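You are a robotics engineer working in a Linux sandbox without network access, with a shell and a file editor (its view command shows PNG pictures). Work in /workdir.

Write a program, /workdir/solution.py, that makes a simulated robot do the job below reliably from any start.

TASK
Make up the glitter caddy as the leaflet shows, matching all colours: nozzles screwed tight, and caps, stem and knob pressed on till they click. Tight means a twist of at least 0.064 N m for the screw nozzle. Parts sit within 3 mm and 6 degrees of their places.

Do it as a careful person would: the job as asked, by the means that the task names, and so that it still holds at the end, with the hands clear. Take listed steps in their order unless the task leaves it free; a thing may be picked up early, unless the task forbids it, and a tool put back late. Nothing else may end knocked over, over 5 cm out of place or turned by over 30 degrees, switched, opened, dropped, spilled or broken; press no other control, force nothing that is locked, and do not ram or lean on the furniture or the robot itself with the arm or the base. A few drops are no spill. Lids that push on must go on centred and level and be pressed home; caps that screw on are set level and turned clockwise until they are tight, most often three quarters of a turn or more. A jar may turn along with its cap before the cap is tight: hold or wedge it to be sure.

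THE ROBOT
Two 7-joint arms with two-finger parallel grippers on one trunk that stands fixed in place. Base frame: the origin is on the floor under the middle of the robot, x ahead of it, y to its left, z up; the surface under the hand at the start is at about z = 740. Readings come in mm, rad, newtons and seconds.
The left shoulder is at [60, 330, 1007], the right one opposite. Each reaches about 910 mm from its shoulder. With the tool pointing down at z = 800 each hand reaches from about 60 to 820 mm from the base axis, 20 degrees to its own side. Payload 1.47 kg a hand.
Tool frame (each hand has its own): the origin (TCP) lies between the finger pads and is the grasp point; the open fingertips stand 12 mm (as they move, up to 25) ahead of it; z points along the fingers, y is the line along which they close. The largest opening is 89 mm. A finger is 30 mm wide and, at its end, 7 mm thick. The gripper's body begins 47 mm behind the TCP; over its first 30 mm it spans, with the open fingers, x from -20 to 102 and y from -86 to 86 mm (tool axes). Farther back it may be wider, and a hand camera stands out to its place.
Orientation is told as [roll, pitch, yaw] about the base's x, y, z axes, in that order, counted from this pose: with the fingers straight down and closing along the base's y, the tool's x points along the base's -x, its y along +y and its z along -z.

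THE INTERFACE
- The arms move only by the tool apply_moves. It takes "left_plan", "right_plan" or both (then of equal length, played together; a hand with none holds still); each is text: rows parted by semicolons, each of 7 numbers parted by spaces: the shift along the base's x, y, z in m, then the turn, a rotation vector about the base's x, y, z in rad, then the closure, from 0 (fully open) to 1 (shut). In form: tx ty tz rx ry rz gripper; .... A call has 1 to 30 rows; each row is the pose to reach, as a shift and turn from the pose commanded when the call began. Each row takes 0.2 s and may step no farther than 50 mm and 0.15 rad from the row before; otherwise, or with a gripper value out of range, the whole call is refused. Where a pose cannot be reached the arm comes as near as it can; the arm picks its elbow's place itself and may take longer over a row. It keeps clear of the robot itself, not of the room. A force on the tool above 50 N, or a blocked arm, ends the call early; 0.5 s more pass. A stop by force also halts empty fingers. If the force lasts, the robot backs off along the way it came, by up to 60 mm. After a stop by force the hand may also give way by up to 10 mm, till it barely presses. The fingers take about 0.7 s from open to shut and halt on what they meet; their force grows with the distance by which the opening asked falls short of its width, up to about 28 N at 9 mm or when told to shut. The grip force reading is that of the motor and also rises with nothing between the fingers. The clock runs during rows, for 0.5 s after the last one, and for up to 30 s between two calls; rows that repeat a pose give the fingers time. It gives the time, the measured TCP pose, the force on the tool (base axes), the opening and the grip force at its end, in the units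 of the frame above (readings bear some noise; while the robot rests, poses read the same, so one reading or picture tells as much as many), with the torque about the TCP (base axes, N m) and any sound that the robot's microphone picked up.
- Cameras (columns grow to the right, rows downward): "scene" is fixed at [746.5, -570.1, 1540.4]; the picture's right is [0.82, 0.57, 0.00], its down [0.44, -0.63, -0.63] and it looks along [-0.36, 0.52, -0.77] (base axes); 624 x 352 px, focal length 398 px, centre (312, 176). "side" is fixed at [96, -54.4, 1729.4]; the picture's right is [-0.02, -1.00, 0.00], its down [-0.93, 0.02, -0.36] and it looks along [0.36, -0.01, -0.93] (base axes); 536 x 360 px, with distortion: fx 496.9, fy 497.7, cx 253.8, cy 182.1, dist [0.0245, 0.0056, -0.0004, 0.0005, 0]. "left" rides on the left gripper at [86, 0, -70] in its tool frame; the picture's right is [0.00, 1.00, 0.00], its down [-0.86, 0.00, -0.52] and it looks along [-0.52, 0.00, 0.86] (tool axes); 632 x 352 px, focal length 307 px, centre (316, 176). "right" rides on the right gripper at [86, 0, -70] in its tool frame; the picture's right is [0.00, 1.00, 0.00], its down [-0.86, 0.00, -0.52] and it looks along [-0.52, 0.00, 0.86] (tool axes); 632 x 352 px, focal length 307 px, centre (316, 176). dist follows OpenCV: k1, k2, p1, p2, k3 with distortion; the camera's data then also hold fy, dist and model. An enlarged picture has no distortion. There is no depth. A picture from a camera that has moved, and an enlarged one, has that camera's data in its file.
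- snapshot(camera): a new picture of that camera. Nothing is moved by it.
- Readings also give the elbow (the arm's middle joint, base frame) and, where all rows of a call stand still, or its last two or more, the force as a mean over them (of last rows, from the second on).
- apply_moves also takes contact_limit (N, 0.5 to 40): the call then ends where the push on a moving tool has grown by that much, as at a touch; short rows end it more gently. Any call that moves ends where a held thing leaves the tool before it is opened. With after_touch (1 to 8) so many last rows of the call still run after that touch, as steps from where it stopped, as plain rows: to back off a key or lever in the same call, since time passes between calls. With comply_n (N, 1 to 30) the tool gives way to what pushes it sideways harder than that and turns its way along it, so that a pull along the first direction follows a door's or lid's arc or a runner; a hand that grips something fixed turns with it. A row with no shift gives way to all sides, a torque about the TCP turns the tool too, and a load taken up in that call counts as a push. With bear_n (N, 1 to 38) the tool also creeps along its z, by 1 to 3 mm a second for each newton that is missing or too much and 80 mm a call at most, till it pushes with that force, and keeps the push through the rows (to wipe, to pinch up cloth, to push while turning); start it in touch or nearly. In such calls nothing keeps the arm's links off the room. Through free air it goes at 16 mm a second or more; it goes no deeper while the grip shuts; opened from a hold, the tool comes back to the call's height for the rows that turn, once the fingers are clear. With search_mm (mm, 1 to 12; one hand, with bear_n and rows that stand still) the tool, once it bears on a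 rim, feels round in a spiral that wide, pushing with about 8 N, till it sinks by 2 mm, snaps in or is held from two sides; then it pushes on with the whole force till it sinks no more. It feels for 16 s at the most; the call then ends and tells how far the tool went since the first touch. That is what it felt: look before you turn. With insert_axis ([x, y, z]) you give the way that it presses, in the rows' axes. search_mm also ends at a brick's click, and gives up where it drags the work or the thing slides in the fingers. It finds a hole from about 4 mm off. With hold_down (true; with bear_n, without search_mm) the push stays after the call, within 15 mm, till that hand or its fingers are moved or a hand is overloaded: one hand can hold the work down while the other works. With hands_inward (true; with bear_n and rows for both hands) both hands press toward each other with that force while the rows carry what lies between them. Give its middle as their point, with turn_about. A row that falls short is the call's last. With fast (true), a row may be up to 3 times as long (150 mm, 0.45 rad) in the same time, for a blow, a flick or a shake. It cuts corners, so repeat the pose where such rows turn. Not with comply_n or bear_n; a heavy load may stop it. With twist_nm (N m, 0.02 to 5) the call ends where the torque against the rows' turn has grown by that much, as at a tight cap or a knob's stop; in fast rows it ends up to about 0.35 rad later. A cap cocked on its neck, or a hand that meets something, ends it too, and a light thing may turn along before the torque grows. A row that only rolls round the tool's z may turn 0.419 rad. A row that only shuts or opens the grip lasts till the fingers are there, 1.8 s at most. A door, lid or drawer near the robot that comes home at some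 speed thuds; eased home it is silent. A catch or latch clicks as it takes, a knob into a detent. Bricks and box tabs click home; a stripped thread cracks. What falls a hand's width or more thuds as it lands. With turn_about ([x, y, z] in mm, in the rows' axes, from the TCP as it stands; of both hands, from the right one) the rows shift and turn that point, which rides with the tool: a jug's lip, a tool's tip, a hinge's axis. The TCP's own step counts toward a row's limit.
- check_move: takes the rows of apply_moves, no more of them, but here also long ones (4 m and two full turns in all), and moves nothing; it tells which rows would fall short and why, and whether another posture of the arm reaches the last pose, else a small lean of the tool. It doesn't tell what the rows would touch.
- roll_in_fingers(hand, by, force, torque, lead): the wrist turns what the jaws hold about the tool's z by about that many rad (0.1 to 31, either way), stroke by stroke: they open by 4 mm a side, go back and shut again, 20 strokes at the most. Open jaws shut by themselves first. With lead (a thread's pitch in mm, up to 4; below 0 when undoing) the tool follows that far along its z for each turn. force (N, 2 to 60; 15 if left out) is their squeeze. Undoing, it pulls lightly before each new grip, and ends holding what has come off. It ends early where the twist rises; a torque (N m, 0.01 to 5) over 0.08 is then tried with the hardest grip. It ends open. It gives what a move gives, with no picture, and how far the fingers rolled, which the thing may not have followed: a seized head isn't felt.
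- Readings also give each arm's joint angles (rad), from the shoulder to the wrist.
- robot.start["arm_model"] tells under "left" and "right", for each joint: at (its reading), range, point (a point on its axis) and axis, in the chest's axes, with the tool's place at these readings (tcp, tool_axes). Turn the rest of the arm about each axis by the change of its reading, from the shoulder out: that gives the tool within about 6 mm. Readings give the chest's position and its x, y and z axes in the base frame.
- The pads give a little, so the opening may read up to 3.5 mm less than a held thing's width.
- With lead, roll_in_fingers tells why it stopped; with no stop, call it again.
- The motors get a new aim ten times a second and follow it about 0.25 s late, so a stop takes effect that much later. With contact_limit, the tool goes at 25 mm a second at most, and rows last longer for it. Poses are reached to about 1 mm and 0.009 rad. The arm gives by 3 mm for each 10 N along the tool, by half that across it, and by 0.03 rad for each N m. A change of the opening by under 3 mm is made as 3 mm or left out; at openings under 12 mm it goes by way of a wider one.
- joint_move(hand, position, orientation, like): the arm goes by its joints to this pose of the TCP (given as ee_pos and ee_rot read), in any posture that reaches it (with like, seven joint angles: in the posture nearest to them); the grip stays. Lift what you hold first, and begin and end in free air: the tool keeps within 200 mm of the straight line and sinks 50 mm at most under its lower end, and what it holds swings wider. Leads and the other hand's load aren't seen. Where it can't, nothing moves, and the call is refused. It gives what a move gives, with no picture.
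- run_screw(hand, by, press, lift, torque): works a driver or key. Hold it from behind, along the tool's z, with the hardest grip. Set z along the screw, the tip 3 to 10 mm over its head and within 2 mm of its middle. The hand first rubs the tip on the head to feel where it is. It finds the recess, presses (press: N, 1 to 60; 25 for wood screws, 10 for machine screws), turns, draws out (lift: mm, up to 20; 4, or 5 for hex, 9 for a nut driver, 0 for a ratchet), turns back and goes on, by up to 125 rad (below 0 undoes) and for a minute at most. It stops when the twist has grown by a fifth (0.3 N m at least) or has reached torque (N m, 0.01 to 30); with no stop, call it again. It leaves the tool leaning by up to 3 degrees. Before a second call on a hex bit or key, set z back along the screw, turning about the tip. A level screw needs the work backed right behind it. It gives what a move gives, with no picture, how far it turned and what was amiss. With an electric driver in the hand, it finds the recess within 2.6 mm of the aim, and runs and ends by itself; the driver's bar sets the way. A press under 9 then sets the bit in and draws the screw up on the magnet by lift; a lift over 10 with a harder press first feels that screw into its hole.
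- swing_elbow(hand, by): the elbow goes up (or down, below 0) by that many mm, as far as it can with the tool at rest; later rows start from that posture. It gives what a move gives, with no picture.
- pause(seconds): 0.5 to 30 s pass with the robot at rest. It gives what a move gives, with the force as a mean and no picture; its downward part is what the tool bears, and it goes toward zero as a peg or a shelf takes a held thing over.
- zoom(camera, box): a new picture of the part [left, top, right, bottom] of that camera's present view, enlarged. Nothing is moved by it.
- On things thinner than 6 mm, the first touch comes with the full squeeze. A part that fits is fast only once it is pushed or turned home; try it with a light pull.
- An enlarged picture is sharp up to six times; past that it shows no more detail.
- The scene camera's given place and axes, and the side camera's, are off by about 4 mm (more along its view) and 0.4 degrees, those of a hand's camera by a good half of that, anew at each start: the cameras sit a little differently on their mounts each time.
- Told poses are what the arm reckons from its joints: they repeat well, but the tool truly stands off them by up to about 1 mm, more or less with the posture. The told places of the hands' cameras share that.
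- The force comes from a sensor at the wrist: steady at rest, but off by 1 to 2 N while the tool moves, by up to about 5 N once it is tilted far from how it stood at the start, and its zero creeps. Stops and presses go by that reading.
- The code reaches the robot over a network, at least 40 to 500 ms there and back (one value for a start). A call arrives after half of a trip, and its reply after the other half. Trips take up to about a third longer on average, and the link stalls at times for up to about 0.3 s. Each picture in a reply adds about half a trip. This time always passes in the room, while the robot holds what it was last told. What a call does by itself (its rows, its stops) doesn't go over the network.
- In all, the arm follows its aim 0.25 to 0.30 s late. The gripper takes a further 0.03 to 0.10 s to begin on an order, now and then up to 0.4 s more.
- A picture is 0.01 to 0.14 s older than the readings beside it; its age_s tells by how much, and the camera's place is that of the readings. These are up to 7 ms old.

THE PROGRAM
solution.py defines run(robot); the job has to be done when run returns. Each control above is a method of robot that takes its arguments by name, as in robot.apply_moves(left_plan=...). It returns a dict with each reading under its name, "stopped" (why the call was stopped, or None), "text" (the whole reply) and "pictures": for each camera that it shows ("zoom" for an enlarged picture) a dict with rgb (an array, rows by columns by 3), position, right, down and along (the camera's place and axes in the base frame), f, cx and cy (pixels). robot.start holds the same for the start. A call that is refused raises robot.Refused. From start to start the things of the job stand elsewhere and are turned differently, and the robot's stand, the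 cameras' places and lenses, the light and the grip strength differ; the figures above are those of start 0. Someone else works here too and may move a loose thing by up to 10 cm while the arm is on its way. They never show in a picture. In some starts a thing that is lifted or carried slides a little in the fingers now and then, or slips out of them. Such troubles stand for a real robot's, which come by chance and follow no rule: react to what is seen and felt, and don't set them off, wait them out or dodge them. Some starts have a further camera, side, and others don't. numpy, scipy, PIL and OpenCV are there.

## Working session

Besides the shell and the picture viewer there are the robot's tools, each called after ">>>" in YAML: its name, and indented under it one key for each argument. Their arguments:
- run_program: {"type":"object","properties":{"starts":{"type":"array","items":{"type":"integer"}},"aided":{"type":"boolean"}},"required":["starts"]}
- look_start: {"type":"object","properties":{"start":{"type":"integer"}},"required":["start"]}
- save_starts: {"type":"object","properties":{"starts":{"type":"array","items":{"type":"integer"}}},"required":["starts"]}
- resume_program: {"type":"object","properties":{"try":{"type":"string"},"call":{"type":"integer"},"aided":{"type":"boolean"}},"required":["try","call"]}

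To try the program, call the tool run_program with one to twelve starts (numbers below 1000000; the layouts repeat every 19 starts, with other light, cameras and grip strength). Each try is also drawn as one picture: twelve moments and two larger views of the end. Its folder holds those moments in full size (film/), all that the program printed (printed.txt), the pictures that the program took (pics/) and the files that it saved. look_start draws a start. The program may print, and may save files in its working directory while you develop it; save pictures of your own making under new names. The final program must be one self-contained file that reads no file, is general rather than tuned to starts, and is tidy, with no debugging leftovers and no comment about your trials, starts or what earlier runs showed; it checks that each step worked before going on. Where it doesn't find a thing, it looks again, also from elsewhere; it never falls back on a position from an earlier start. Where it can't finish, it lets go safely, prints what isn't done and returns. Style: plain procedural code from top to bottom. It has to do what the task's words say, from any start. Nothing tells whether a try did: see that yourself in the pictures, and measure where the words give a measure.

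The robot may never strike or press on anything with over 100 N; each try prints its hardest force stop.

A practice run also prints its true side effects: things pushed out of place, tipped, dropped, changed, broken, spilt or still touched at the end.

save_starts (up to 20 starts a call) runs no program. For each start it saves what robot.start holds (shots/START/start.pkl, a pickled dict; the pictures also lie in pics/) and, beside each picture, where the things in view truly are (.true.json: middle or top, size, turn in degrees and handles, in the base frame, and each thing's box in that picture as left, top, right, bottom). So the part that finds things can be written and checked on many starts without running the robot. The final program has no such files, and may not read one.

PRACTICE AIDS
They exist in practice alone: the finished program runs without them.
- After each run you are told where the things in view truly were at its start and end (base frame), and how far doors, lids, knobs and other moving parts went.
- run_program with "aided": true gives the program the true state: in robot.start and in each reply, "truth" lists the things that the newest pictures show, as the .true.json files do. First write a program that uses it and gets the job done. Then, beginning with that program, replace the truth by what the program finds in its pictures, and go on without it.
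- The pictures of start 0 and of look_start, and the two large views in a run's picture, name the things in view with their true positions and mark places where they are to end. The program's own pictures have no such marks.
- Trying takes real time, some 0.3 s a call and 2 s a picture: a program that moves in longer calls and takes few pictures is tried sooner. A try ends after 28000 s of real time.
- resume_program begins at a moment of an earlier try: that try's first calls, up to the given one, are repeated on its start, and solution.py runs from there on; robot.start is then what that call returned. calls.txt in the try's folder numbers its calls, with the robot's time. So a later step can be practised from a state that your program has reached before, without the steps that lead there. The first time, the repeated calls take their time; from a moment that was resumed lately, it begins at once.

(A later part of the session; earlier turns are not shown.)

```bash
cd /workdir; sed -n 1,75p runs/025_start60/trace.txt | cut -c1-210 | grep -v "things <"
```

```text
    5.4 #1    calibrate right
    5.4 #1     find_caddy right
   31.6 #18   calibrate left
   31.6 #18    find_caddy left
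   62.2 #37   survey
   93.5 #60   fit bottle green
  119.2 #66    = inspect <green bottle [ 499.5 -137.   777.5] az0 el90> [('bottle', [500.0, -137.0, 777.0], 62.0, 0)]
  119.2 #66    check_caddy right
  123.8 #68      caddy [489.2  89.8 329.9] [('caddy', [490.0, 90.0, 762.0], -90.0, 0)]
  123.8 #68    pick_up right <green bottle [ 499.5 -137.   777.5] az0 el90> [ 499.5 -137.   799. ] R(-30,0,0)
  130.3 #73     = still_there True 
  136.8 #76       . r conta=3.00 [ 499.7 -136.8  798.2] F [ 0.5 -0.2 -0.3] Tz-0.000 w 36.4  
  138.1 #77       . r  [ 499.7 -136.8  798.4] F [ 0.2 -0.1 -0.2] Tz0.000 w 25.2  
  139.4 #78    set_on right
  139.4 #79       held [ 499.8 -136.8  802. ] [('bottle', [500.0, -137.0, 802.0], 62.0, 0)]
  144.5 #83       held [441.6  62.  823.9] [('bottle', [442.0, 62.0, 824.0], 63.0, 0)]
  151.8 #86       . r conta=3.00 [442.4  62.8 810.3] F [ 0.2 -0.2  0.4] Tz0.010 w 25.2 STOP stopped in row 20 (right hand): the force on the tool changed by as much as was asked; the 
  152.9 #87      . r  [442.4  62.8 810.3] F [ 0.1 -0.2  0.1] Tz-0.001 w 36.0  
  154.5 #88   fit bottle yellow
  170.0 #98    = inspect <yellow bottle [499.6 249.6 777.5] az0 el90> [('bottle', [499.0, 249.0, 777.0], -24.0, 0)]
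  170.0 #98    check_caddy left
  174.4 #100     caddy [490.6  90.3 329.9] [('caddy', [490.0, 90.0, 762.0], -90.0, 0)]
  174.4 #100   pick_up left <yellow bottle [499.6 249.6 777.5] az0 el90> [499.6 249.6 799. ] R(60,0,0)
  181.2 #105    = still_there True 
  185.6 #106      . l conta=3.00 [499.7 249.7 798.8] F [-0.1 -0.1  0.4] Tz-0.000 w 36.0  
  186.7 #107      . l  [499.7 249.7 799. ] F [ 0.5 -0.4  0.5] Tz-0.000 w 25.2  
  188.1 #108   set_on left
  188.1 #109      held [499.4 249.6 802.5] [('bottle', [499.0, 249.0, 802.0], -24.0, 0)]
  193.0 #113      held [491.4  37.  823.4] [('bottle', [491.0, 37.0, 824.0], -63.0, 0)]
  200.4 #116      . l conta=3.00 [491.   35.5 810.9] F [ 0.1 -0.4  0.4] Tz-0.000 w 25.2 STOP stopped in row 19 (left hand): the force on the tool changed by as much as was asked; the  
  201.5 #117     . l  [491.   35.5 810.8] F [-0.1 -0.1  0.1] Tz-0.000 w 36.0  
  203.0 #118  fit bottle red
  211.2 #124   = inspect <red bottle [640.5   8.  758.7] az1 el13> [('bottle', [639.0, 8.0, 760.0], 113.0, 75)]
  211.2 #124   pick_up left <red bottle [640.5   8.  758.7] az1 el13> [631.7   7.9 773.5] R(181,0,0)
  223.4 #128    = still_there True 
  229.2 #131      . l conta=3.00 [631.1   8.  773.3] F [ 0.1 -0.6  0.1] Tz0.000 w 36.0  
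  230.3 #132      . l  [631.1   8.  773.5] F [ 0.1 -0.7  0.4] Tz0.000 w 24.8  
  231.6 #133   put_down left
  242.2 #137      . l conta=2 [557.3 -29.5 787.4] F [-0.1 -0.4  0.3] Tz0.005 w 24.8 STOP stopped in row 5 (left hand): the force on the tool changed by as much as was asked; the c 
  243.3 #138      . l  [557.3 -29.5 787.4] F [-0.1 -0.6  0.3] Tz-0.003 w 36.0  
  255.9 #147   = inspect <red bottle [556.4 -30.3 758.6] az-150 el0> [('bottle', [555.0, -31.0, 759.0], -60.0, 90)]
  255.9 #147   check_caddy left
  260.6 #149     caddy [490.9  90.6 330. ] [('caddy', [490.0, 90.0, 762.0], -90.0, 0)]
  260.6 #149   pick_up left <red bottle [556.4 -30.3 758.6] az-150 el0> [536.2 -42.  774.1] R(30,55,0)
  271.1 #155    = still_there True 
  276.8 #158      . l conta=3.00 [536.2 -42.1 773.7] F [-0.4 -0.3  0.2] Tz-0.061 w 36.0  
  278.4 #159      . l  [536.2 -42.1 773.8] F [-0.1 -0.5  0.3] Tz-0.072 w 24.8  
  279.7 #160   set_on left
  279.7 #161      held [556.1 -29.7 783. ] [('bottle', [555.0, -30.0, 783.0], -60.0, 90)]
  288.8 #167      held [537.5  62.8 823.4] [('bottle', [536.0, 62.0, 824.0], 6.0, 0)]
  296.2 #170      . l conta=3.00 [550.5  72.4 812.1] F [-0.3 -0.6  0.6] Tz-0.024 w 24.8 STOP stopped in row 19 (left hand): the force on the tool changed by as much as was asked; the  
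  297.3 #171     . l  [550.5  72.4 812.1] F [-0.2 -0.5  0.4] Tz-0.025 w 36.0  
  298.8 #172  fit bottle white
  313.1 #181   = inspect <white bottle [ 593.5 -146.9  777.5] az0 el90> [('bottle', [594.0, -147.0, 777.0], -88.0, 0)]
  313.1 #181   check_caddy right
  318.2 #185     caddy [489.1  89.8 330. ] [('caddy', [490.0, 90.0, 762.0], -90.0, 0)]
  318.2 #185   pick_up right <white bottle [ 593.5 -146.9  777.5] az0 el90> [ 593.5 -146.9  799. ] R(-30,0,0)
  323.2 #189    = still_there True 
  329.7 #192      . r conta=3.00 [ 593.6 -147.6  799.5] F [0.3 0.1 0.3] Tz0.010 w 36.0  
  331.1 #193      . r  [ 593.3 -147.7  799.3] F [0.2 0.1 0.2] Tz-0.010 w 25.2  
  332.4 #194   set_on right
  332.4 #195      held [ 593.3 -147.6  802.5] [('bottle', [594.0, -148.0, 803.0], -87.0, 1)]
  339.2 #199      held [535.8 117.1 824.4] [('bottle', [536.0, 117.0, 825.0], -107.0, 1)]
  347.1 #202      . r conta=3.00 [536.5 118.4 811.2] F [ 0.2 -0.6  0.7] Tz-0.010 w 24.8 STOP stopped in row 18 (right hand): the force on the tool changed by as much as was asked; the 
  348.2 #203     . r  [536.5 118.4 811.2] F [ 0.3 -0.4  0.2] Tz0.000 w 36.0  
  349.8 #204  fit bottle purple
  363.2 #213   = inspect <purple bottle [542.3 343.  777.5] az0 el90> [('bottle', [542.0, 342.0, 777.0], -25.0, 0)]
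  363.2 #213   check_caddy left
  370.6 #217     caddy [491.1  90.5 330. ] [('caddy', [490.0, 90.0, 762.0], -90.0, 0)]
  370.6 #217   pick_up left <purple bottle [542.3 343.  777.5] az0 el90> [542.3 343.  799. ] R(-60,0,0)
  376.9 #221    = still_there True 
  383.5 #224      . l conta=3.00 [542.7 342.8 799. ] F [-0.4 -0.3  0.1] Tz0.010 w 36.0  
  384.6 #225      . l  [542.8 342.7 799.2] F [-0.4 -0.3  0.4] Tz-0.000 w 24.8  
  385.9 #226   set_on left
```

```bash
cd /workdir; awk '/fit nozzle green/,/fit nozzle red/' runs/025_start61/trace.txt | cut -c1-190 | head -150
```

```text
  429.0 #283  fit nozzle green
  437.0 #290   = inspect <green nozzle [ 395.7 -171.3  755.8] az-53 el0> [('nozzle', [396.0, -171.0, 756.0], 37.0, 90)]
  437.0 #290   check_caddy right
  439.2 #292     caddy [439.6 -60.3 329.9] [('caddy', [440.0, -60.0, 762.0], -90.0, 0)]
  439.2 #292   pick_up right <green nozzle [ 395.7 -171.3  755.8] az-53 el0> [ 397.5 -173.7  774.8] R(127,52,-0)
  445.2 #297    = still_there True 
  449.8 #300      . r conta=3.00 [ 398.3 -173.3  775.4] F [-1.  -0.5 -0.3] Tz-0.005 w 30.0  
  450.8 #301      . r  [ 398.3 -173.4  775.4] F [-1.  -0.6 -0.3] Tz-0.017 w 19.2  
  452.0 #302   set_on right
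  452.0 #303      held [ 396.1 -171.   780. ] [('nozzle', [396.0, -171.0, 780.0], 37.0, 90)]
  459.9 #309      held [391.3 -88.4 852. ] [('nozzle', [391.0, -89.0, 852.0], 110.0, 0)]
  463.9 #312      . r conta=3.00 [382.5 -70.2 839.4] F [-0.7 -0.4  0.6] Tz0.007 w 19.2 STOP stopped in row 6 (right hand): the force on the tool changed by as much as was asked; the  
  464.9 #313     . r  [382.5 -70.2 839.4] F [-0.6 -0.3  0.2] Tz0.006 w 30.4  
  466.3 #314   screw_tight green
  466.3 #314    check_caddy right
  471.6 #319      caddy [439.4 -60.2 329.9] [('caddy', [440.0, -60.0, 762.0], -90.0, 0)]
  477.7 #321      . r conta=3.00 [392.  -88.  847.8] F [-0.6 -0.4 -0.1] Tz0.010 w 30.4  
  480.8 #324       . r  [392.2 -87.9 847.8] F [-0.8 -0.6  0.1] Tz0.010 w 19.2  
  482.0 #325       . r bear_=11.00 [393.4 -86.5 847.7] F [-2.7 -3.3 13. ] Tz-0.000 w 19.2  
  486.9 #326       . r bear_=11.00 twist=0.06 [392.8 -86.4 845.8] F [-2.2 -0.4  8.6] Tz-0.010 w 19.2  
  491.2 #328    = stroke (4.90,1.90,False) 
  494.3 #331       . r  [391.1 -88.  846.8] F [-0.6 -0.6 -0.4] Tz0.000 w 19.2  
  495.5 #332       . r bear_=11.00 [393.  -86.2 846.6] F [-2.7 -1.  12.1] Tz0.020 w 19.2  
  501.4 #333       . r bear_=11.00 twist=0.06 [392.9 -86.8 844.7] F [-2.7 -1.5 10.9] Tz-0.000 w 19.2  
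  505.7 #335    = stroke (4.90,1.90,False) 
  508.7 #338       . r  [391.4 -88.5 846.3] F [-0.6 -0.6 -0.1] Tz0.010 w 19.6  
  510.0 #339       . r bear_=11.00 [393.2 -86.6 846. ] F [-3.5 -1.4 12.1] Tz-0.000 w 19.2  
  514.6 #340       . r bear_=11.00 twist=0.06 [393.1 -87.8 844. ] F [-2.6 -4.1 11.1] Tz-0.010 w 19.2  
  518.8 #342    = stroke (4.91,2.00,False) 
  521.9 #345       . r  [390.8 -87.2 844.2] F [-0.7 -0.8  0.1] Tz0.011 w 19.2  
  523.1 #346       . r bear_=11.00 [392.3 -86.  844. ] F [-3.8 -1.8 12.7] Tz-0.000 w 19.2  
  527.7 #347       . r bear_=11.00 twist=0.06 [392.7 -87.3 842.2] F [-3.3 -3.9 11.7] Tz-0.010 w 19.2  
  532.2 #349    = stroke (4.90,1.80,False) 
  535.2 #352       . r  [391.8 -86.8 843.4] F [-0.8 -0.4 -0.3] Tz0.001 w 19.2  
  536.5 #353       . r bear_=11.00 [393.2 -85.9 843.2] F [-3.  -1.8 12.5] Tz0.020 w 19.2  
  541.0 #354       . r bear_=11.00 twist=0.06 [392.8 -86.5 841.4] F [-3.1 -3.5 11.3] Tz-0.011 w 19.2  
  545.2 #356    = stroke (4.91,1.80,False) 
  548.3 #359       . r  [391.8 -87.1 842. ] F [-0.7 -0.4 -0.2] Tz0.011 w 19.2  
  549.5 #360       . r bear_=11.00 [393.7 -86.1 842.1] F [-1.7 -1.2 11.4] Tz0.020 w 19.2  
  551.8 #361       . r bear_=11.00 twist=0.06 [393.6 -85.9 841.2] F [-1.  -0.3  0.2] Tz0.010 w 18.8 STOP stopped in row 6 (right hand): the torque grew by the amount asked; the commanded pos
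  554.5 #363    = stroke (1.46,0.90,True) 
  557.5 #366       . r  [392.3 -87.6 841.6] F [-0.9 -0.5 -0.2] Tz0.010 w 19.2  
  558.8 #367       . r bear_=11.00 [393.8 -86.1 841.6] F [-2.9 -2.4 12.3] Tz0.010 w 19.2  
  560.0 #368       . r bear_=11.00 [395.  -85.3 841.5] F [-2.  -2.  10.5] Tz0.011 w 19.2  
  561.2 #369       . r bear_=11.00 [395.8 -84.9 841.5] F [-2.8 -3.  12.8] Tz0.020 w 19.2  
  562.5 #370       . r bear_=11.00 [396.6 -84.6 841.9] F [-3.7 -2.3 11.4] Tz0.010 w 19.2  
  563.7 #371       . r bear_=11.00 [397.7 -83.8 841.9] F [-4.4 -3.4 12.6] Tz0.022 w 19.2  
  564.9 #372       . r bear_=11.00 [398.5 -82.5 842. ] F [-3.6 -3.4 11.8] Tz0.013 w 19.2  
  566.1 #373       . r bear_=11.00 [399.2 -82.3 841.7] F [-2.4 -3.1  9.7] Tz0.022 w 19.2  
  567.4 #374       . r bear_=11.00 [399.7 -81.9 841.6] F [-5.5 -3.9 11.1] Tz0.022 w 19.2  
  568.6 #375       . r bear_=11.00 [400.  -81.6 841.9] F [-6.2 -4.6 11.7] Tz0.038 w 19.2  
  573.4 #376       . r bear_=11.00 twist=0.09 [400.  -80.8 841.1] F [-6.  -3.  10.8] Tz0.002 w 19.2  
  576.0 #378    = stroke (1.20,0.80,False) 
  579.3 #381       . r  [392.6 -87.1 841.3] F [-0.7 -0.6 -0.4] Tz0.010 w 19.2  
  580.5 #382       . r bear_=11.00 [394.  -86.1 841.3] F [-2.6 -2.6 12.5] Tz0.020 w 19.2  
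  585.5 #383       . r bear_=11.00 twist=0.06 [393.5 -85.6 839.2] F [-1.6 -2.1 10. ] Tz0.000 w 19.2  
  590.2 #385    = stroke (4.90,2.10,False) 
  593.3 #388       . r  [391.2 -88.  839.5] F [-0.9 -0.6 -0.4] Tz-0.000 w 19.2  
  594.5 #389       . r bear_=11.00 [392.9 -86.2 839.2] F [-2.1 -1.2 11.6] Tz0.019 w 19.2  
  600.3 #390       . r bear_=11.00 twist=0.06 [393.1 -86.4 837.5] F [-0.8 -0.7  0. ] Tz0.000 w 19.2 STOP stopped in row 13 (right hand): the torque grew by the amount asked; the commanded po
  604.5 #392    = stroke (4.90,1.70,True) 
  606.6 #394       . r  [391.8 -88.1 838.5] F [-0.9 -0.2 -0.2] Tz0.010 w 19.2  
  607.8 #395       . r bear_=11.00 [393.3 -85.7 837.9] F [-3.5 -0.6 12. ] Tz0.010 w 18.8  
  609.1 #396       . r bear_=11.00 [394.3 -85.4 838. ] F [-2.8 -0.8 10.7] Tz0.020 w 18.8  
  610.3 #397       . r bear_=11.00 [395.2 -84.9 838. ] F [-3.2 -1.3 10.5] Tz0.000 w 18.8  
  611.5 #398       . r bear_=11.00 [395.8 -84.3 838.1] F [-3.6 -1.5 11.2] Tz0.000 w 18.8  
  612.8 #399       . r bear_=11.00 [396.6 -83.9 838.2] F [-4.4 -2.4 12. ] Tz-0.007 w 18.8  
  614.0 #400       . r bear_=11.00 [397.4 -83.1 838.3] F [-3.5 -2.1  9.9] Tz-0.002 w 18.8  
  615.2 #401       . r bear_=11.00 [399.  -82.5 838.2] F [-4.2 -3.6 12.5] Tz-0.011 w 18.8  
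  616.4 #402       . r bear_=11.00 [399.3 -82.4 838.2] F [-5.9 -4.4 13.2] Tz0.017 w 18.8  
  617.6 #403       . r bear_=11.00 [399.4 -81.8 838. ] F [-7.3 -5.6 14.2] Tz0.019 w 18.8  
  619.6 #404       . r bear_=11.00 twist=0.09 [399.4 -81.5 838. ] F [-0.9 -0.2 -0.4] Tz0.012 w 18.8 STOP stopped in row 4 (right hand): the torque grew by the amount asked; the commanded pos
  621.6 #406    = stroke (0.12,0.00,True) 
  622.9 #407  fit nozzle yellow
  635.2 #416   = inspect <yellow nozzle [ 448.5 -402.   749.8] az85 el0> [('nozzle', [449.0, -401.0, 750.0], -95.0, 90)]
  635.2 #416   pick_up right <yellow nozzle [ 448.5 -402.   749.8] az85 el0> [ 447.7 -409.5  766.6] R(85,0,0)
  640.2 #420    = still_there True 
  644.8 #423      . r conta=3.00 [ 448.  -409.4  767.1] F [-0.8 -0.6 -0.1] Tz-0.001 w 29.3  
  645.8 #424      . r  [ 447.9 -409.4  767. ] F [-0.8 -0.5 -0.1] Tz-0.001 w 19.2  
  647.0 #425   put_down right
  660.6 #429      . r conta=2 [ 475.3 -328.   773.1] F [-0.7 -0.5  0. ] Tz0.010 w 19.2 STOP stopped in row 12 (right hand): the force on the tool changed by as much as was asked; the 
  661.6 #430      . r  [ 475.3 -328.   773. ] F [-0.9 -0.4  0.1] Tz0.010 w 30.0  
  673.7 #439   = inspect <yellow nozzle [ 476.4 -336.7  755.8] az-89 el0> [('nozzle', [477.0, -336.0, 756.0], 1.0, 90)]
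  673.7 #439   check_caddy right
  679.6 #443    find_caddy right
  687.6 #448    find_caddy right
  695.1 #453    find_caddy right
  703.3 #458    find_caddy right
  705.6 #460    !! check_caddy the caddy cannot be made out
  705.6 #460   free_hands
  716.0 #468   = inspect <yellow nozzle [ 476.4 -336.7  755.2] az-91 el-9> [('nozzle', [477.0, -336.0, 756.0], 1.0, 90)]
  716.0 #468   check_caddy right
  721.9 #472     caddy [440.7 -59.2 329.6] [('caddy', [441.0, -59.0, 762.0], -90.0, 0)]
  721.9 #472   pick_up right <yellow nozzle [ 476.4 -336.7  755.8] az-91 el0> [ 476.2 -342.5  773.5] R(89,58,0)
  727.8 #477    = still_there True 
  732.6 #480      . r conta=3.00 [ 476.2 -342.5  773.7] F [-0.8 -0.9 -0.4] Tz0.003 w 30.0  
  733.6 #481      . r  [ 476.1 -342.5  773.7] F [-0.9 -0.8 -0.3] Tz0.002 w 19.6  
  734.9 #482   set_on right
  734.9 #483      held [ 476.  -336.1  780. ] [('nozzle', [476.0, -335.0, 780.0], 0.0, 90)]
  743.2 #488      held [ 440.6 -114.1  852.3] [('nozzle', [441.0, -113.0, 852.0], 71.0, 1)]
  748.0 #491      . r conta=3.00 [444.3 -96.3 842.6] F [-0.8 -0.6  0. ] Tz0.006 w 19.2 STOP stopped in row 7 (right hand): the force on the tool changed by as much as was asked; the  
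  749.1 #492     . r  [444.3 -96.4 842.6] F [-0.8 -0.5 -0.1] Tz-0.001 w 30.4  
  750.5 #493   screw_tight yellow
  750.5 #493    check_caddy right
  755.6 #498     find_caddy right
  763.6 #503      caddy [440.7 -59.3 329.7] [('caddy', [441.0, -59.0, 762.0], -90.0, 0)]
  774.4 #507      . r conta=3.00 [ 440.4 -114.4  848.3] F [-0.8 -0.9 -0.4] Tz0.010 w 30.4  
  775.4 #508       . r  [ 440.8 -113.9  848.7] F [-0.7 -1.   0. ] Tz0.020 w 19.2  
  776.6 #509       . r bear_=11.00 [ 442.  -113.1  848.4] F [-3.1 -1.7 12. ] Tz0.010 w 18.8  
  781.1 #510       . r bear_=11.00 twist=0.06 [ 442.1 -112.2  846.3] F [-3.3 -0.8 10.1] Tz0.000 w 18.8  
  785.4 #512    = stroke (4.91,2.10,False) 
  788.4 #515       . r  [ 440.7 -114.3  847. ] F [-0.4 -0.5 -0.5] Tz0.018 w 19.2  
  789.7 #516       . r bear_=11.00 [ 441.9 -113.4  846.3] F [-3.1 -2.2 11.6] Tz0.020 w 19.2  
  792.4 #517       . r bear_=11.00 twist=0.06 [ 442.  -112.9  845.6] F [-1.2 -0.9  0. ] Tz0.020 w 19.2 STOP stopped in row 8 (right hand): the torque grew by the amount asked; the commanded 
  795.5 #519    = stroke (2.21,0.70,True) 
  795.5 #519    !! screw_tight the yellow nozzle sits askew
  795.5 #519   free_hands
  796.7 #520   screw_tight yellow
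  796.7 #520    check_caddy right
  799.4 #522     find_caddy right
  807.8 #527      caddy [440.9 -59.1 334.2] [('caddy', [441.0, -59.0, 762.0], -90.0, 0)]
  819.0 #531      . r conta=3.00 [ 444.8 -114.   846. ] F [-1.2 -0.8 -0.5] Tz0.020 w 29.3  
  822.0 #534       . r  [ 445.  -113.9  846.4] F [-1.  -0.6 -0.7] Tz0.020 w 19.2  
  823.3 #535       . r bear_=11.00 [ 447.2 -112.8  846.6] F [-3.2 -3.3 13.4] Tz0.030 w 19.2  
  825.0 #536       . r bear_=11.00 twist=0.06 [ 445.6 -114.7  846.2] F [-1.5 -1.1  0.4] Tz0.020 w 19.2 STOP stopped in row 4 (right hand): the torque grew by the amount asked; the commanded 
  827.3 #538    = stroke (0.72,0.40,True) 
  827.3 #538    !! screw_tight the yellow nozzle sits askew
  827.3 #538   free_hands
  828.5 #539   screw_tight yellow
  828.5 #539    check_caddy right
  831.2 #541      caddy [440.8 -58.9 329.7] [('caddy', [441.0, -59.0, 762.0], -90.0, 0)]
  838.3 #545      . r conta=3.00 [ 440.9 -114.1  845.3] F [-1.2 -0.7 -0.9] Tz0.020 w 29.3  
  841.4 #548       . r  [ 440.  -113.8  845.9] F [-1.3 -1.  -0.4] Tz0.020 w 19.2  
  842.6 #549       . r bear_=11.00 [ 442.1 -112.6  845.9] F [-2.6 -1.6 11. ] Tz0.030 w 19.2  
  848.1 #550       . r bear_=11.00 twist=0.06 [ 441.5 -113.2  843.9] F [-3.9 -3.2 10.6] Tz0.010 w 19.2  
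  852.3 #552    = stroke (4.90,2.00,False) 
  855.4 #555       . r  [ 441.  -113.3  845.1] F [-1.3 -1.1 -0.4] Tz0.031 w 19.2  
  856.6 #556       . r bear_=11.00 [ 443.5 -112.9  845.1] F [-2.9 -1.5 11.4] Tz0.030 w 19.2  
  860.6 #557       . r bear_=11.00 twist=0.06 [ 442.4 -112.4  842.9] F [-4.1 -1.  10.2] Tz0.020 w 19.2  
  864.9 #559    = stroke (4.90,2.20,False) 
  868.0 #562       . r  [ 440.7 -113.8  843.7] F [-1.3 -1.1 -0.4] Tz0.021 w 19.2  
  869.2 #563       . r bear_=11.00 [ 442.3 -112.5  843.4] F [-4.1 -2.  12.3] Tz0.021 w 18.8  
  873.2 #564       . r bear_=11.00 twist=0.06 [ 442.3 -113.2  841.6] F [-3.5 -3.6 10.8] Tz0.010 w 18.8  
  877.5 #566    = stroke (4.90,1.80,False) 
  880.8 #569       . r  [ 439.9 -114.5  842.6] F [-1.  -1.  -0.4] Tz0.029 w 19.6  
  882.0 #570       . r bear_=11.00 [ 441.1 -112.9  842.1] F [-4.9 -1.7 12.8] Tz0.010 w 19.2  
  886.0 #571       . r bear_=11.00 twist=0.06 [ 442.2 -114.2  840.5] F [-2.6 -4.  10.7] Tz0.000 w 19.2  
  890.3 #573    = stroke (4.91,1.60,False) 
  893.6 #576       . r  [ 441.2 -114.7  841.9] F [-1.1 -0.8 -0.4] Tz0.031 w 19.6  
  894.8 #577       . r bear_=11.00 [ 442.9 -112.6  841.2] F [-4.3 -1.8 12.4] Tz0.010 w 19.2  
```

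```bash
cd /workdir; wc -l src/*; cat src/a_head.py src/b_arm.py src/c_move.py
```

```text
  127 src/a_head.py
  151 src/b_arm.py
  166 src/c_move.py
  109 src/d_cam.py
  193 src/e_caddy.py
  219 src/f_find.py
   71 src/g_fit.py
  152 src/h_look.py
  140 src/i_plan.py
   79 src/j_hand.py
  133 src/k_join.py
   59 src/l_run.py
 1599 total
"""Make up the glitter caddy: bottles, nozzles, caps, stem and knob, in the leaflet's order.

Lengths are in mm and angles in degrees, unless they are joint angles or rotation vectors.
Every part is a body of revolution: its pose is the middle of its base and its axis.
"""
import cv2
import numpy as np
from scipy.ndimage import gaussian_filter1d
from scipy.optimize import least_squares
from scipy.spatial.transform import Rotation

COLOURS = ('green', 'yellow', 'red', 'white', 'purple', 'blue')    # as the leaflet takes them
CUPS = ('red', 'white', 'purple', 'blue', 'green', 'yellow')       # anticlockwise from above
PARTS = [(kind, colour) for kind in ('bottle', 'nozzle', 'cap') for colour in COLOURS] + [('stem', 'wood'), ('knob', 'pink')]
HANDS = ('left', 'right')
UP = np.array([0., 0., 1.])
STILL = np.zeros(3)

# Colours as seen from white: hue, its spread, and the least and the most depth.
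HUES = dict(red=(8, 22, .62, 9), pink=(20, 11, .22, .72), purple=(60, 27, .25, 9), blue=(128, 35, .22, 9),
            green=(212, 33, .28, 9), yellow=(283, 24, .33, 9))

# Outlines as (height above the base, radius).
SHAPES = {
    'bottle': np.array([(0, 10.6), (2, 12.6), (43, 12.6), (47, 12.6), (51, 11), (54, 7), (54, 6.1), (63, 6.1)]),
    'nozzle': np.array([(0, 9.75), (12.6, 9.75), (12.6, 5.3), (31, 1.1)]),
    'cap': np.array([(0, 7.55), (11.4, 7.55), (16.4, 4.1), (20.7, 2)]),
    'knob': np.array([(0, 12), (3.2, 15), (15.5, 15), (20.1, 11.4)]),
    'stem': np.array([(0, 4), (17, 4), (17, 8), (109.5, 8), (109.5, 4), (119, 4)]),
}
TOP_RINGS = dict(bottle=((63, 6.1), (63, 4.1)), stem=((119, 4), (109.5, 8)))
ELEVATIONS = dict(bottle=(0, 17), nozzle=(0, -25), cap=(0, -28), knob=(0,), stem=(0,))    # lying, and leaning or tipped
WIDTH = dict(bottle=25.4, nozzle=19.1, cap=14., knob=29.6, stem=16.)     # as the fingers read it
HOLD_LYING = dict(bottle=43, nozzle=8, cap=6, knob=9, stem=92)           # where the fingertips go, from the base
HOLD_STANDING = dict(bottle=28, nozzle=0, cap=0, knob=0, stem=78)
SLANTS = dict(bottle=(55, 48, 62), nozzle=(52, 58, 47), cap=(60, 54), knob=(55,), stem=(60, 52))    # tool tilts
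ZOOM = dict(bottle=2.5, nozzle=3.5, cap=3.5, knob=3.5, stem=1.9)
SEARCH = dict(bottle=(2., 2), nozzle=(1.5, 1), cap=(3., 1), stem=(1.2, 3), knob=(1.2, 3))    # step and rings
BEAR, TIGHT, PITCH = 11., .09, 1.6 / (2 * np.pi)                         # screwing: N, N m, mm per rad
SPARE = 11.                                                              # how much wider the fingers open
TABLE_Z, MAT_Z, BLOCK_Z = 740., 746., 762.
FLOOR_Z, HUB_Z, RIM_Z = 758.3, 776., 778.                                # the caddy
SEAT_Z = dict(bottle=FLOOR_Z, nozzle=810.5, cap=824.3, stem=758.7, knob=869.4)    # when at home
PROUD = dict(bottle=0, nozzle=10.1, cap=1.2, stem=1.3, knob=1.2)         # so much higher while only set on
ENTRY = dict(bottle=20, nozzle=2, cap=16, stem=16, knob=9)               # and so much more if it misses
MAT_HALF = np.array([160., 330.])
DISC_R, RING_R, CUP_R, BORE_R, HUB_R, HOLE_R = 78., 55.1, 17.3, 13.2, 12.2, 4.9
BOARD_HALF, BOARD_LENGTH, BOARD_LEAN = 207., 300., 30.                   # the leaflet
FRONT_GAP, WALL_GAP = 50., 681.               # table before the mat; from the mat's middle to the wall on the right
TRAVEL_Z = 895.                               # nothing on the table but the leaflet is as high
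LENS = np.array([85.7, 0., -70.])             # a hand's camera and its line of sight, tool frame
SIGHT = np.array([-.517, 0., .856])

W = {}                                        # what is known of the robot and of the table


class Trouble(Exception):
    """A step did not work out."""


class Lost(Exception):
    """A step will not work out."""


# ---------------------------------------------------------------- geometry

def unit(v):
    v = np.asarray(v, float)
    return v / np.maximum(np.linalg.norm(v, axis=-1, keepdims=True), 1e-12)


def norm(v):
    return float(np.linalg.norm(v))


def turn(w):
    return cv2.Rodrigues(np.asarray(w, float))[0]


def rotvec(R):
    return Rotation.from_matrix(R).as_rotvec()


def wrap(angle):
    return (angle + 180) % 360 - 180


def heading(az):
    return np.array([np.cos(np.radians(az)), np.sin(np.radians(az)), 0.])


def bearing(v):
    return np.degrees(np.arctan2(v[1], v[0]))


def angle_between(a, b):
    return np.degrees(np.arccos(np.clip(unit(a) @ unit(b), -1, 1)))


def swing(a, b):
    """The least rotation that takes direction a to direction b."""
    return turn(unit(np.cross(a, b)) * np.radians(angle_between(a, b)))


def across(axis):
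    first = unit(np.cross(axis, [.3, .5, .81]))
    return first, np.cross(axis, first)


def frame(az, tilt=0.):
    """Tool axes with the camera on the side az and the fingers tilted toward that side."""
    c, s = np.cos(np.radians(tilt)), np.sin(np.radians(tilt))
    x, z = heading(az) * c + UP * s, heading(az) * s - UP * c
    return np.column_stack([x, np.cross(z, x), z])


def az_tilt(R):
    az = bearing(R[:, 1]) + 90
    return az, np.degrees(np.arctan2(R[:, 2] @ heading(az), -R[2, 2]))


def aim(point, az, distance, tilt):
    """The tool pose that puts a point in the middle of the hand's picture."""
    R = frame(az, tilt)
    return point - R @ (LENS + distance * SIGHT), R


# ---------------------------------------------------------------- the arms' reach

def forward(hand, q):
    """TCP, tool axes, and a point on and the direction of each joint's axis."""
    model = W['arms'][hand]
    R, t, points, axes = np.eye(3), W['chest'], [], []
    for point, axis, angle in zip(model['point'], model['axis'], q - model['at']):
        points.append(R @ point + t)
        axes.append(R @ axis)
        R = R @ turn(axis * angle)
        t = points[-1] - R @ point
    return R @ model['tcp'] + t, R @ model['tool_axes'].T, np.array(points), np.array(axes)


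def shoulder(hand):
    return W['chest'] + W['arms'][hand]['point'][0]


def outward(hand, p):
    return bearing(p - shoulder(hand))


def berth(hand):
    """Where a hand waits while the other one works."""
    return np.array([330, 500 if hand == 'left' else max(-480, W['wall'] + 165), 1100.])


def posture(hand, p, R):
    """Joint angles that reach a pose with the elbow up, or None."""
    if norm(p - 247 * R[:, 2] - shoulder(hand)) > 740:
        return None
    side = 1 if hand == 'left' else -1
    out = outward(hand, p)
    low, high = W['arms'][hand]['range'].T
    q = np.array([-side * np.radians(out), 0, 0, 2, 0, 1.1, side * np.radians(wrap(az_tilt(R)[0] - out))])
    for _ in range(30):
        tcp, Q, points, axes = forward(hand, q)
        error = np.r_[(p - tcp) / 300, cv2.Rodrigues(R @ Q.T)[0].ravel()]
        J = np.vstack([np.cross(axes, tcp - points).T / 300, axes.T])
        free = np.linalg.svd(J)[2][-1]
        step = J.T @ np.linalg.solve(J @ J.T + 1e-3 * np.eye(6), error) - free * (free @ (q * [0, 0, .5, 0, .1, 0, 0]))
        q = np.clip(q + step / max(1, np.abs(step).max() / .4), low + .1, high - .1)
        if np.abs(step).max() < .005:
            break
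    return q if norm(error) < .01 else None


def strain(hand, p, R):
    """How awkward a pose is for an arm: near 0 if easy, infinite if it is not to be taken."""
    q = posture(hand, p, R)
    if q is None:
        return np.inf
    points = forward(hand, q)[2]
    wrist, elbow, other = points[5], points[3], HANDS[hand == 'left']
    spare = np.array([(2.8 - abs(q[6])) / .7, (1.9 - abs(q[4])) / .7, (q[5] - .1) / .6, (q[1] + 1.1) / .5,
                      (700 - norm(wrist - shoulder(hand))) / 70, (3 - q[3]) / .45,
                      (min(wrist[1], elbow[1] - 10) - W['wall'] - 120) / 30,
                      (wrist[2] - MAT_Z - 75) / 20, (board_gap(wrist) - 85) / 40,
                      (min(norm((at - berth(other))[:2]) for at in (wrist, p)) - 230) / 60,
                      (norm((wrist - shoulder(other))[:2]) - 270) / 60])
    crossing = max(-wrist[1] if hand == 'left' else wrist[1], 0) / 200
    return np.inf if spare.min() < 0 else float((np.maximum(1 - spare, 0) ** 2).sum() + crossing)


# ---------------------------------------------------------------- room for the hand

def fingertip(opening):
    """How far the fingertips stand ahead of the TCP."""
    return -29.9 + np.sqrt(55 ** 2 - (opening / 2 - 9) ** 2)


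def hand_boxes(opening):
    """One half (y > 0) of the hand as boxes: lowest and highest corner, tool frame."""
    half, tip = opening / 2, fingertip(opening)
    return np.array([[(-15, half, tip - 18), (15, half + 7.5, tip)],
                     [(-15, half, tip - 38), (15, half + 15, tip - 16)],
                     [(-17, half, tip - 56), (17, half + 24, tip - 36)],
                     [(-20, 0, -100), (20, half + 41.5, tip - 54)],
                     [(-38, 0, -150), (38, 52, -75)],
                     [(66, 0, -105), (118, 24, -58)],
                     [(38, 0, -160), (110, 16, -100)],
                     [(-48, 0, -290), (48, 48, -150)]], float)


def hand_corners(p, R, opening):
    pick = np.indices((2, 2, 2)).reshape(3, -1).T
    corners = hand_boxes(opening)[:, pick, [0, 1, 2]].reshape(-1, 3)
    return p + np.vstack([corners, corners * [1, -1, 1]]) @ R.T


def balls_of(kind, base, axis):
    """Balls (x, y, z, r) that fill a part."""
    shape = SHAPES[kind]
    heights = np.arange(5, shape[-1, 0], 5.)
    return np.c_[base + heights[:, None] * axis, np.interp(heights, *shape.T)]


def board_gap(points):
    """Distance of points from the leaflet."""
    if 'board' not in W:
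        return np.full(np.shape(points)[:-1], np.inf)
    foot, axes = W['board']
    local = (points - foot) @ axes
    return np.linalg.norm(local - np.clip(local, [-BOARD_HALF - 12, 0, -150], [BOARD_HALF + 12, BOARD_LENGTH, 0]), axis=-1)


def obstacles(but=()):
    """Balls that fill all that is known to be on the table, apart from some things."""
    balls = [balls_of(t['kind'], t['base'], t['axis']) for t in W['things'] + list(W['fitted'].values())
             if not any(t is other for other in but)]
    if 'caddy' in W:
        middle = np.r_[W['caddy'][:2], FLOOR_Z - 6]
        balls.append([[*middle + (DISC_R - 5) * heading(az), 6] for az in range(0, 360, 6)])
        for centre in [cup(colour) for colour in CUPS]:
            balls.append([[*centre + 13 * heading(az) + 15 * UP, 5] for az in range(0, 360, 40)])
        balls.append([[*W['caddy'][:2], HUB_Z - 11, 14]])
    if W['block'] is not None:
        balls.append(np.c_[W['block'] - 7 * UP + square(20, 8).reshape(-1, 3), np.full(36, 7)])
    return np.vstack(balls + [[[0, 0, 0, 1]]])


def gap(some, others):
    """The least distance between two sets of balls."""
    apart = np.linalg.norm(some[:, None, :3] - others[:, :3], axis=2) - some[:, 3:] - others[:, 3]
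    return apart.min(initial=np.inf)


def clearance(p, R, opening, balls):
    """The least distance of the hand from the balls, the leaflet and the wall."""
    local = (balls[:, :3] - p) @ R
    local[:, 1] = np.abs(local[:, 1])
    boxes = hand_boxes(opening)
    beyond = np.maximum(boxes[:, :1] - local, local - boxes[:, 1:])
    gaps = np.linalg.norm(np.maximum(beyond, 0), axis=2) + np.minimum(beyond.max(2), 0) - balls[:, 3]
    corners = hand_corners(p, R, opening)
    return min(gaps.min(), board_gap(corners).min() - 1, corners[:, 1].min() - W['wall'] - 20)


def cheapest(options, hands=HANDS):
    """Of some (cost, p, R, ...), the one that suits an arm best, as (cost, hand, p, R, ...); or None."""
    best = (np.inf,)
    for cost, p, R, *rest in sorted(options, key=lambda option: option[0]):
        for hand in hands:
            total = cost + abs(wrap(az_tilt(R)[0] - az_tilt(pose(hand)[1])[0])) / 900 + .25 * W['parked'][hand]
            if total < best[0]:
                total += strain(hand, p, R)
            if total < best[0]:
                best = (total, hand, p, R, *rest)
    return best if best[0] < np.inf else None


# ---------------------------------------------------------------- moving

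def call(control, **arguments):
    try:
        reply = getattr(W['robot'], control)(**arguments)
    except W['robot'].Refused as refusal:
        raise Trouble(f'{control} was refused: {refusal}')
    if 'left_ee_pos' in reply:
        W['now'] = reply
    W['clicks'] += any(sound in str(reply.get('heard')) for sound in ('snap', 'click'))
    return reply


def reading(hand, name):
    return np.array(W['now'][f'{hand}_{name}'], float)


def pose(hand):
    return reading(hand, 'ee_pos'), Rotation.from_euler('xyz', reading(hand, 'ee_rot')).as_matrix() * [-1, 1, -1]


def plan_text(rows):
    return '; '.join(' '.join(f'{v:.5f}' for v in (*np.divide(shift, 1000), *w, np.clip(1 - opening / 89, 0, 1)))
                     for shift, w, opening in rows)


def play(hand, rows, **options):
    """One call with rows of (shift, turn, opening); gives the reason of a stop, or None."""
    W['opening'][hand] = rows[-1][2]
    return call('apply_moves', **{hand + '_plan': plan_text(rows)}, **options)['stopped']


def set_fingers(hand, opening):
    play(hand, [(STILL, STILL, opening)])
    return float(reading(hand, 'width'))


def nudge(hand, shift, step=45., **options):
    """A straight shift from the commanded pose."""
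    count = int(np.clip(np.ceil(norm(shift) / step), 1, 30))
    return play(hand, [(shift * k / count, STILL, W['opening'][hand]) for k in range(1, count + 1)], **options)


def follow(hand, poses, settle=0, opening=None):
    """Go straight from pose to pose; then move the fingers, if an opening is given."""
    here, Q = pose(hand)
    rows, last = [], np.zeros(6)
    for p, R in poses:
        goal = np.r_[p - here, rotvec(R @ Q.T)]
        count = int(max(norm((goal - last)[:3]) / 48, norm((goal - last)[3:]) / .145)) + 1
        rows += [(row[:3], row[3:], W['opening'][hand]) for row in np.linspace(last, goal, count + 1)[1:]]
        last = goal
    if opening is not None:
        rows.append((last[:3], last[3:], opening))
    stopped = play(hand, rows + rows[-1:] * settle)
    if stopped:
        raise Trouble(stopped)


def home_in(hand, p, R):
    """Go straight to a pose nearby and take out what the arm lags by."""
    for _ in range(2):
        if norm(pose(hand)[0] - p) > .3 or norm(rotvec(pose(hand)[1] @ R.T)) > .006:
            follow(hand, [(p, R)], 1)


def load(hand, p, R):
    """Balls that fill what a hand holds, with the hand at a pose."""
    part = W['held'][hand]
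    return balls_of(part['kind'], p + R @ part['base'], R @ part['axis']) if part else np.empty((0, 4))


def extremes(hand, p, R):
    balls = load(hand, p, R)
    return np.vstack([hand_corners(p, R, W['opening'][hand]), balls[:, :3] - balls[:, 3:] * UP])


def way_up(hand, p, R, floor):
    """Poses that lead from p to where the hand and its load are above a height; far out, drawn inward."""
    rise = max(floor - extremes(hand, p, R)[:, 2].min(), 0)
    for inward in (0, 20, 40, 70):
        top = p + UP * rise - inward * heading(outward(hand, p))
        if posture(hand, top, R) is not None and norm(top - 247 * R[:, 2] - shoulder(hand)) < 695:
            break
    return [(p + UP * min(rise, 70), R)] * (inward > 0) + [(top, R)]


def swing_clear(hand, q0, q1):
    """Whether turning the joints evenly keeps the arm off the things, the leaflet and the wall."""
    for q in np.linspace(q0, q1, 17)[1:-1]:
        p, R, points, _ = forward(hand, q)
        corners = extremes(hand, p, R)
        if (corners[:, 2].min() < TRAVEL_Z or board_gap(corners).min() < 15
                or min(corners[:, 1].min(), points[3:, 1].min() - 103) < W['wall'] + 15):
            return False
    return True


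def line_clear(hand, p, R, q):
    """Whether a pose is near enough, and the way to it free enough, to go there straight."""
    here, Q = pose(hand)
    w, balls = rotvec(R @ Q.T), obstacles()
    if norm(p - here) > 220 or norm(w) > 1.7 or np.abs(q - reading(hand, 'joint angles'))[[2, 6]].max() > .9:
        return False
    for s in np.linspace(0, 1, 10)[1:-1]:
        at, turned = here + s * (p - here), turn(s * w) @ Q
        if (min(clearance(at, turned, W['opening'][hand], balls), gap(load(hand, at, turned), balls)) < 8
                or extremes(hand, at, turned)[:, 2].min() < MAT_Z + 15):
            return False
    return True


def by_joints(hand, p, R, q):
    orientation = Rotation.from_matrix(R * [-1, 1, -1]).as_euler('xyz')
    reply = call('joint_move', hand=hand, position=p.tolist(), orientation=orientation.tolist(), like=q.tolist())
    if reply['stopped']:
        raise Trouble(reply['stopped'])


def go(hand, p, R, opening=None, settle=0):
    """Go to a pose: straight if it is near, else up, over by the joints and down."""
    q = posture(hand, p, R)
    if q is None:
        raise Trouble('a pose is out of reach')
    if opening is not None and abs(opening - W['opening'][hand]) < 1:
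        opening = None
    if opening is None and line_clear(hand, p, R, q):
        return follow(hand, [(p, R)], settle)
    for floor in TRAVEL_Z + np.array([10, 40, 80, 130]):
        rising, sinking = way_up(hand, *pose(hand), floor), way_up(hand, p, R, floor)[::-1]
        if opening is not None or norm(rising[-1][0] - pose(hand)[0]) > 3:
            follow(hand, rising, 0, opening)
        opening, q = None, posture(hand, *sinking[0])
        if q is not None and swing_clear(hand, reading(hand, 'joint angles'), q):
            by_joints(hand, *sinking[0], q)
            if settle or norm(sinking[0][0] - p) > 1:
                follow(hand, sinking[1:] + [(p, R)], settle)
            return
    raise Trouble('there is no free way to a pose')


def park(hand):
    if not W['parked'][hand]:
        go(hand, berth(hand), frame(0))
        W['parked'][hand] = True


def travel(hand, p, R, opening=None, settle=0):
    """Go to a pose, with the other arm out of the way."""
    park(HANDS[hand == 'left'])
    W['parked'][hand] = False
    go(hand, p, R, opening, settle)
    if norm(pose(hand)[0] - p) > 8 or norm(rotvec(pose(hand)[1] @ R.T)) > .06:
        raise Trouble('the arm fell short')


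def begin(robot):
    arms = {hand: {key: np.array(value, float) for key, value in robot.start['arm_model'][hand].items()}
            for hand in HANDS}
    W.clear()
    W.update(robot=robot, now=robot.start, arms=arms, chest=np.array(robot.start['chest position'], float),
             wall=-480., clicks=0, surveys=0, mishaps=0, chance=np.random.default_rng(0), block=None, doubts=[], things=[], fitted={}, tint={}, opening=dict.fromkeys(HANDS, 89.),
             held=dict.fromkeys(HANDS), parked=dict.fromkeys(HANDS, False),
             mount={hand: np.zeros(7) for hand in HANDS})
```

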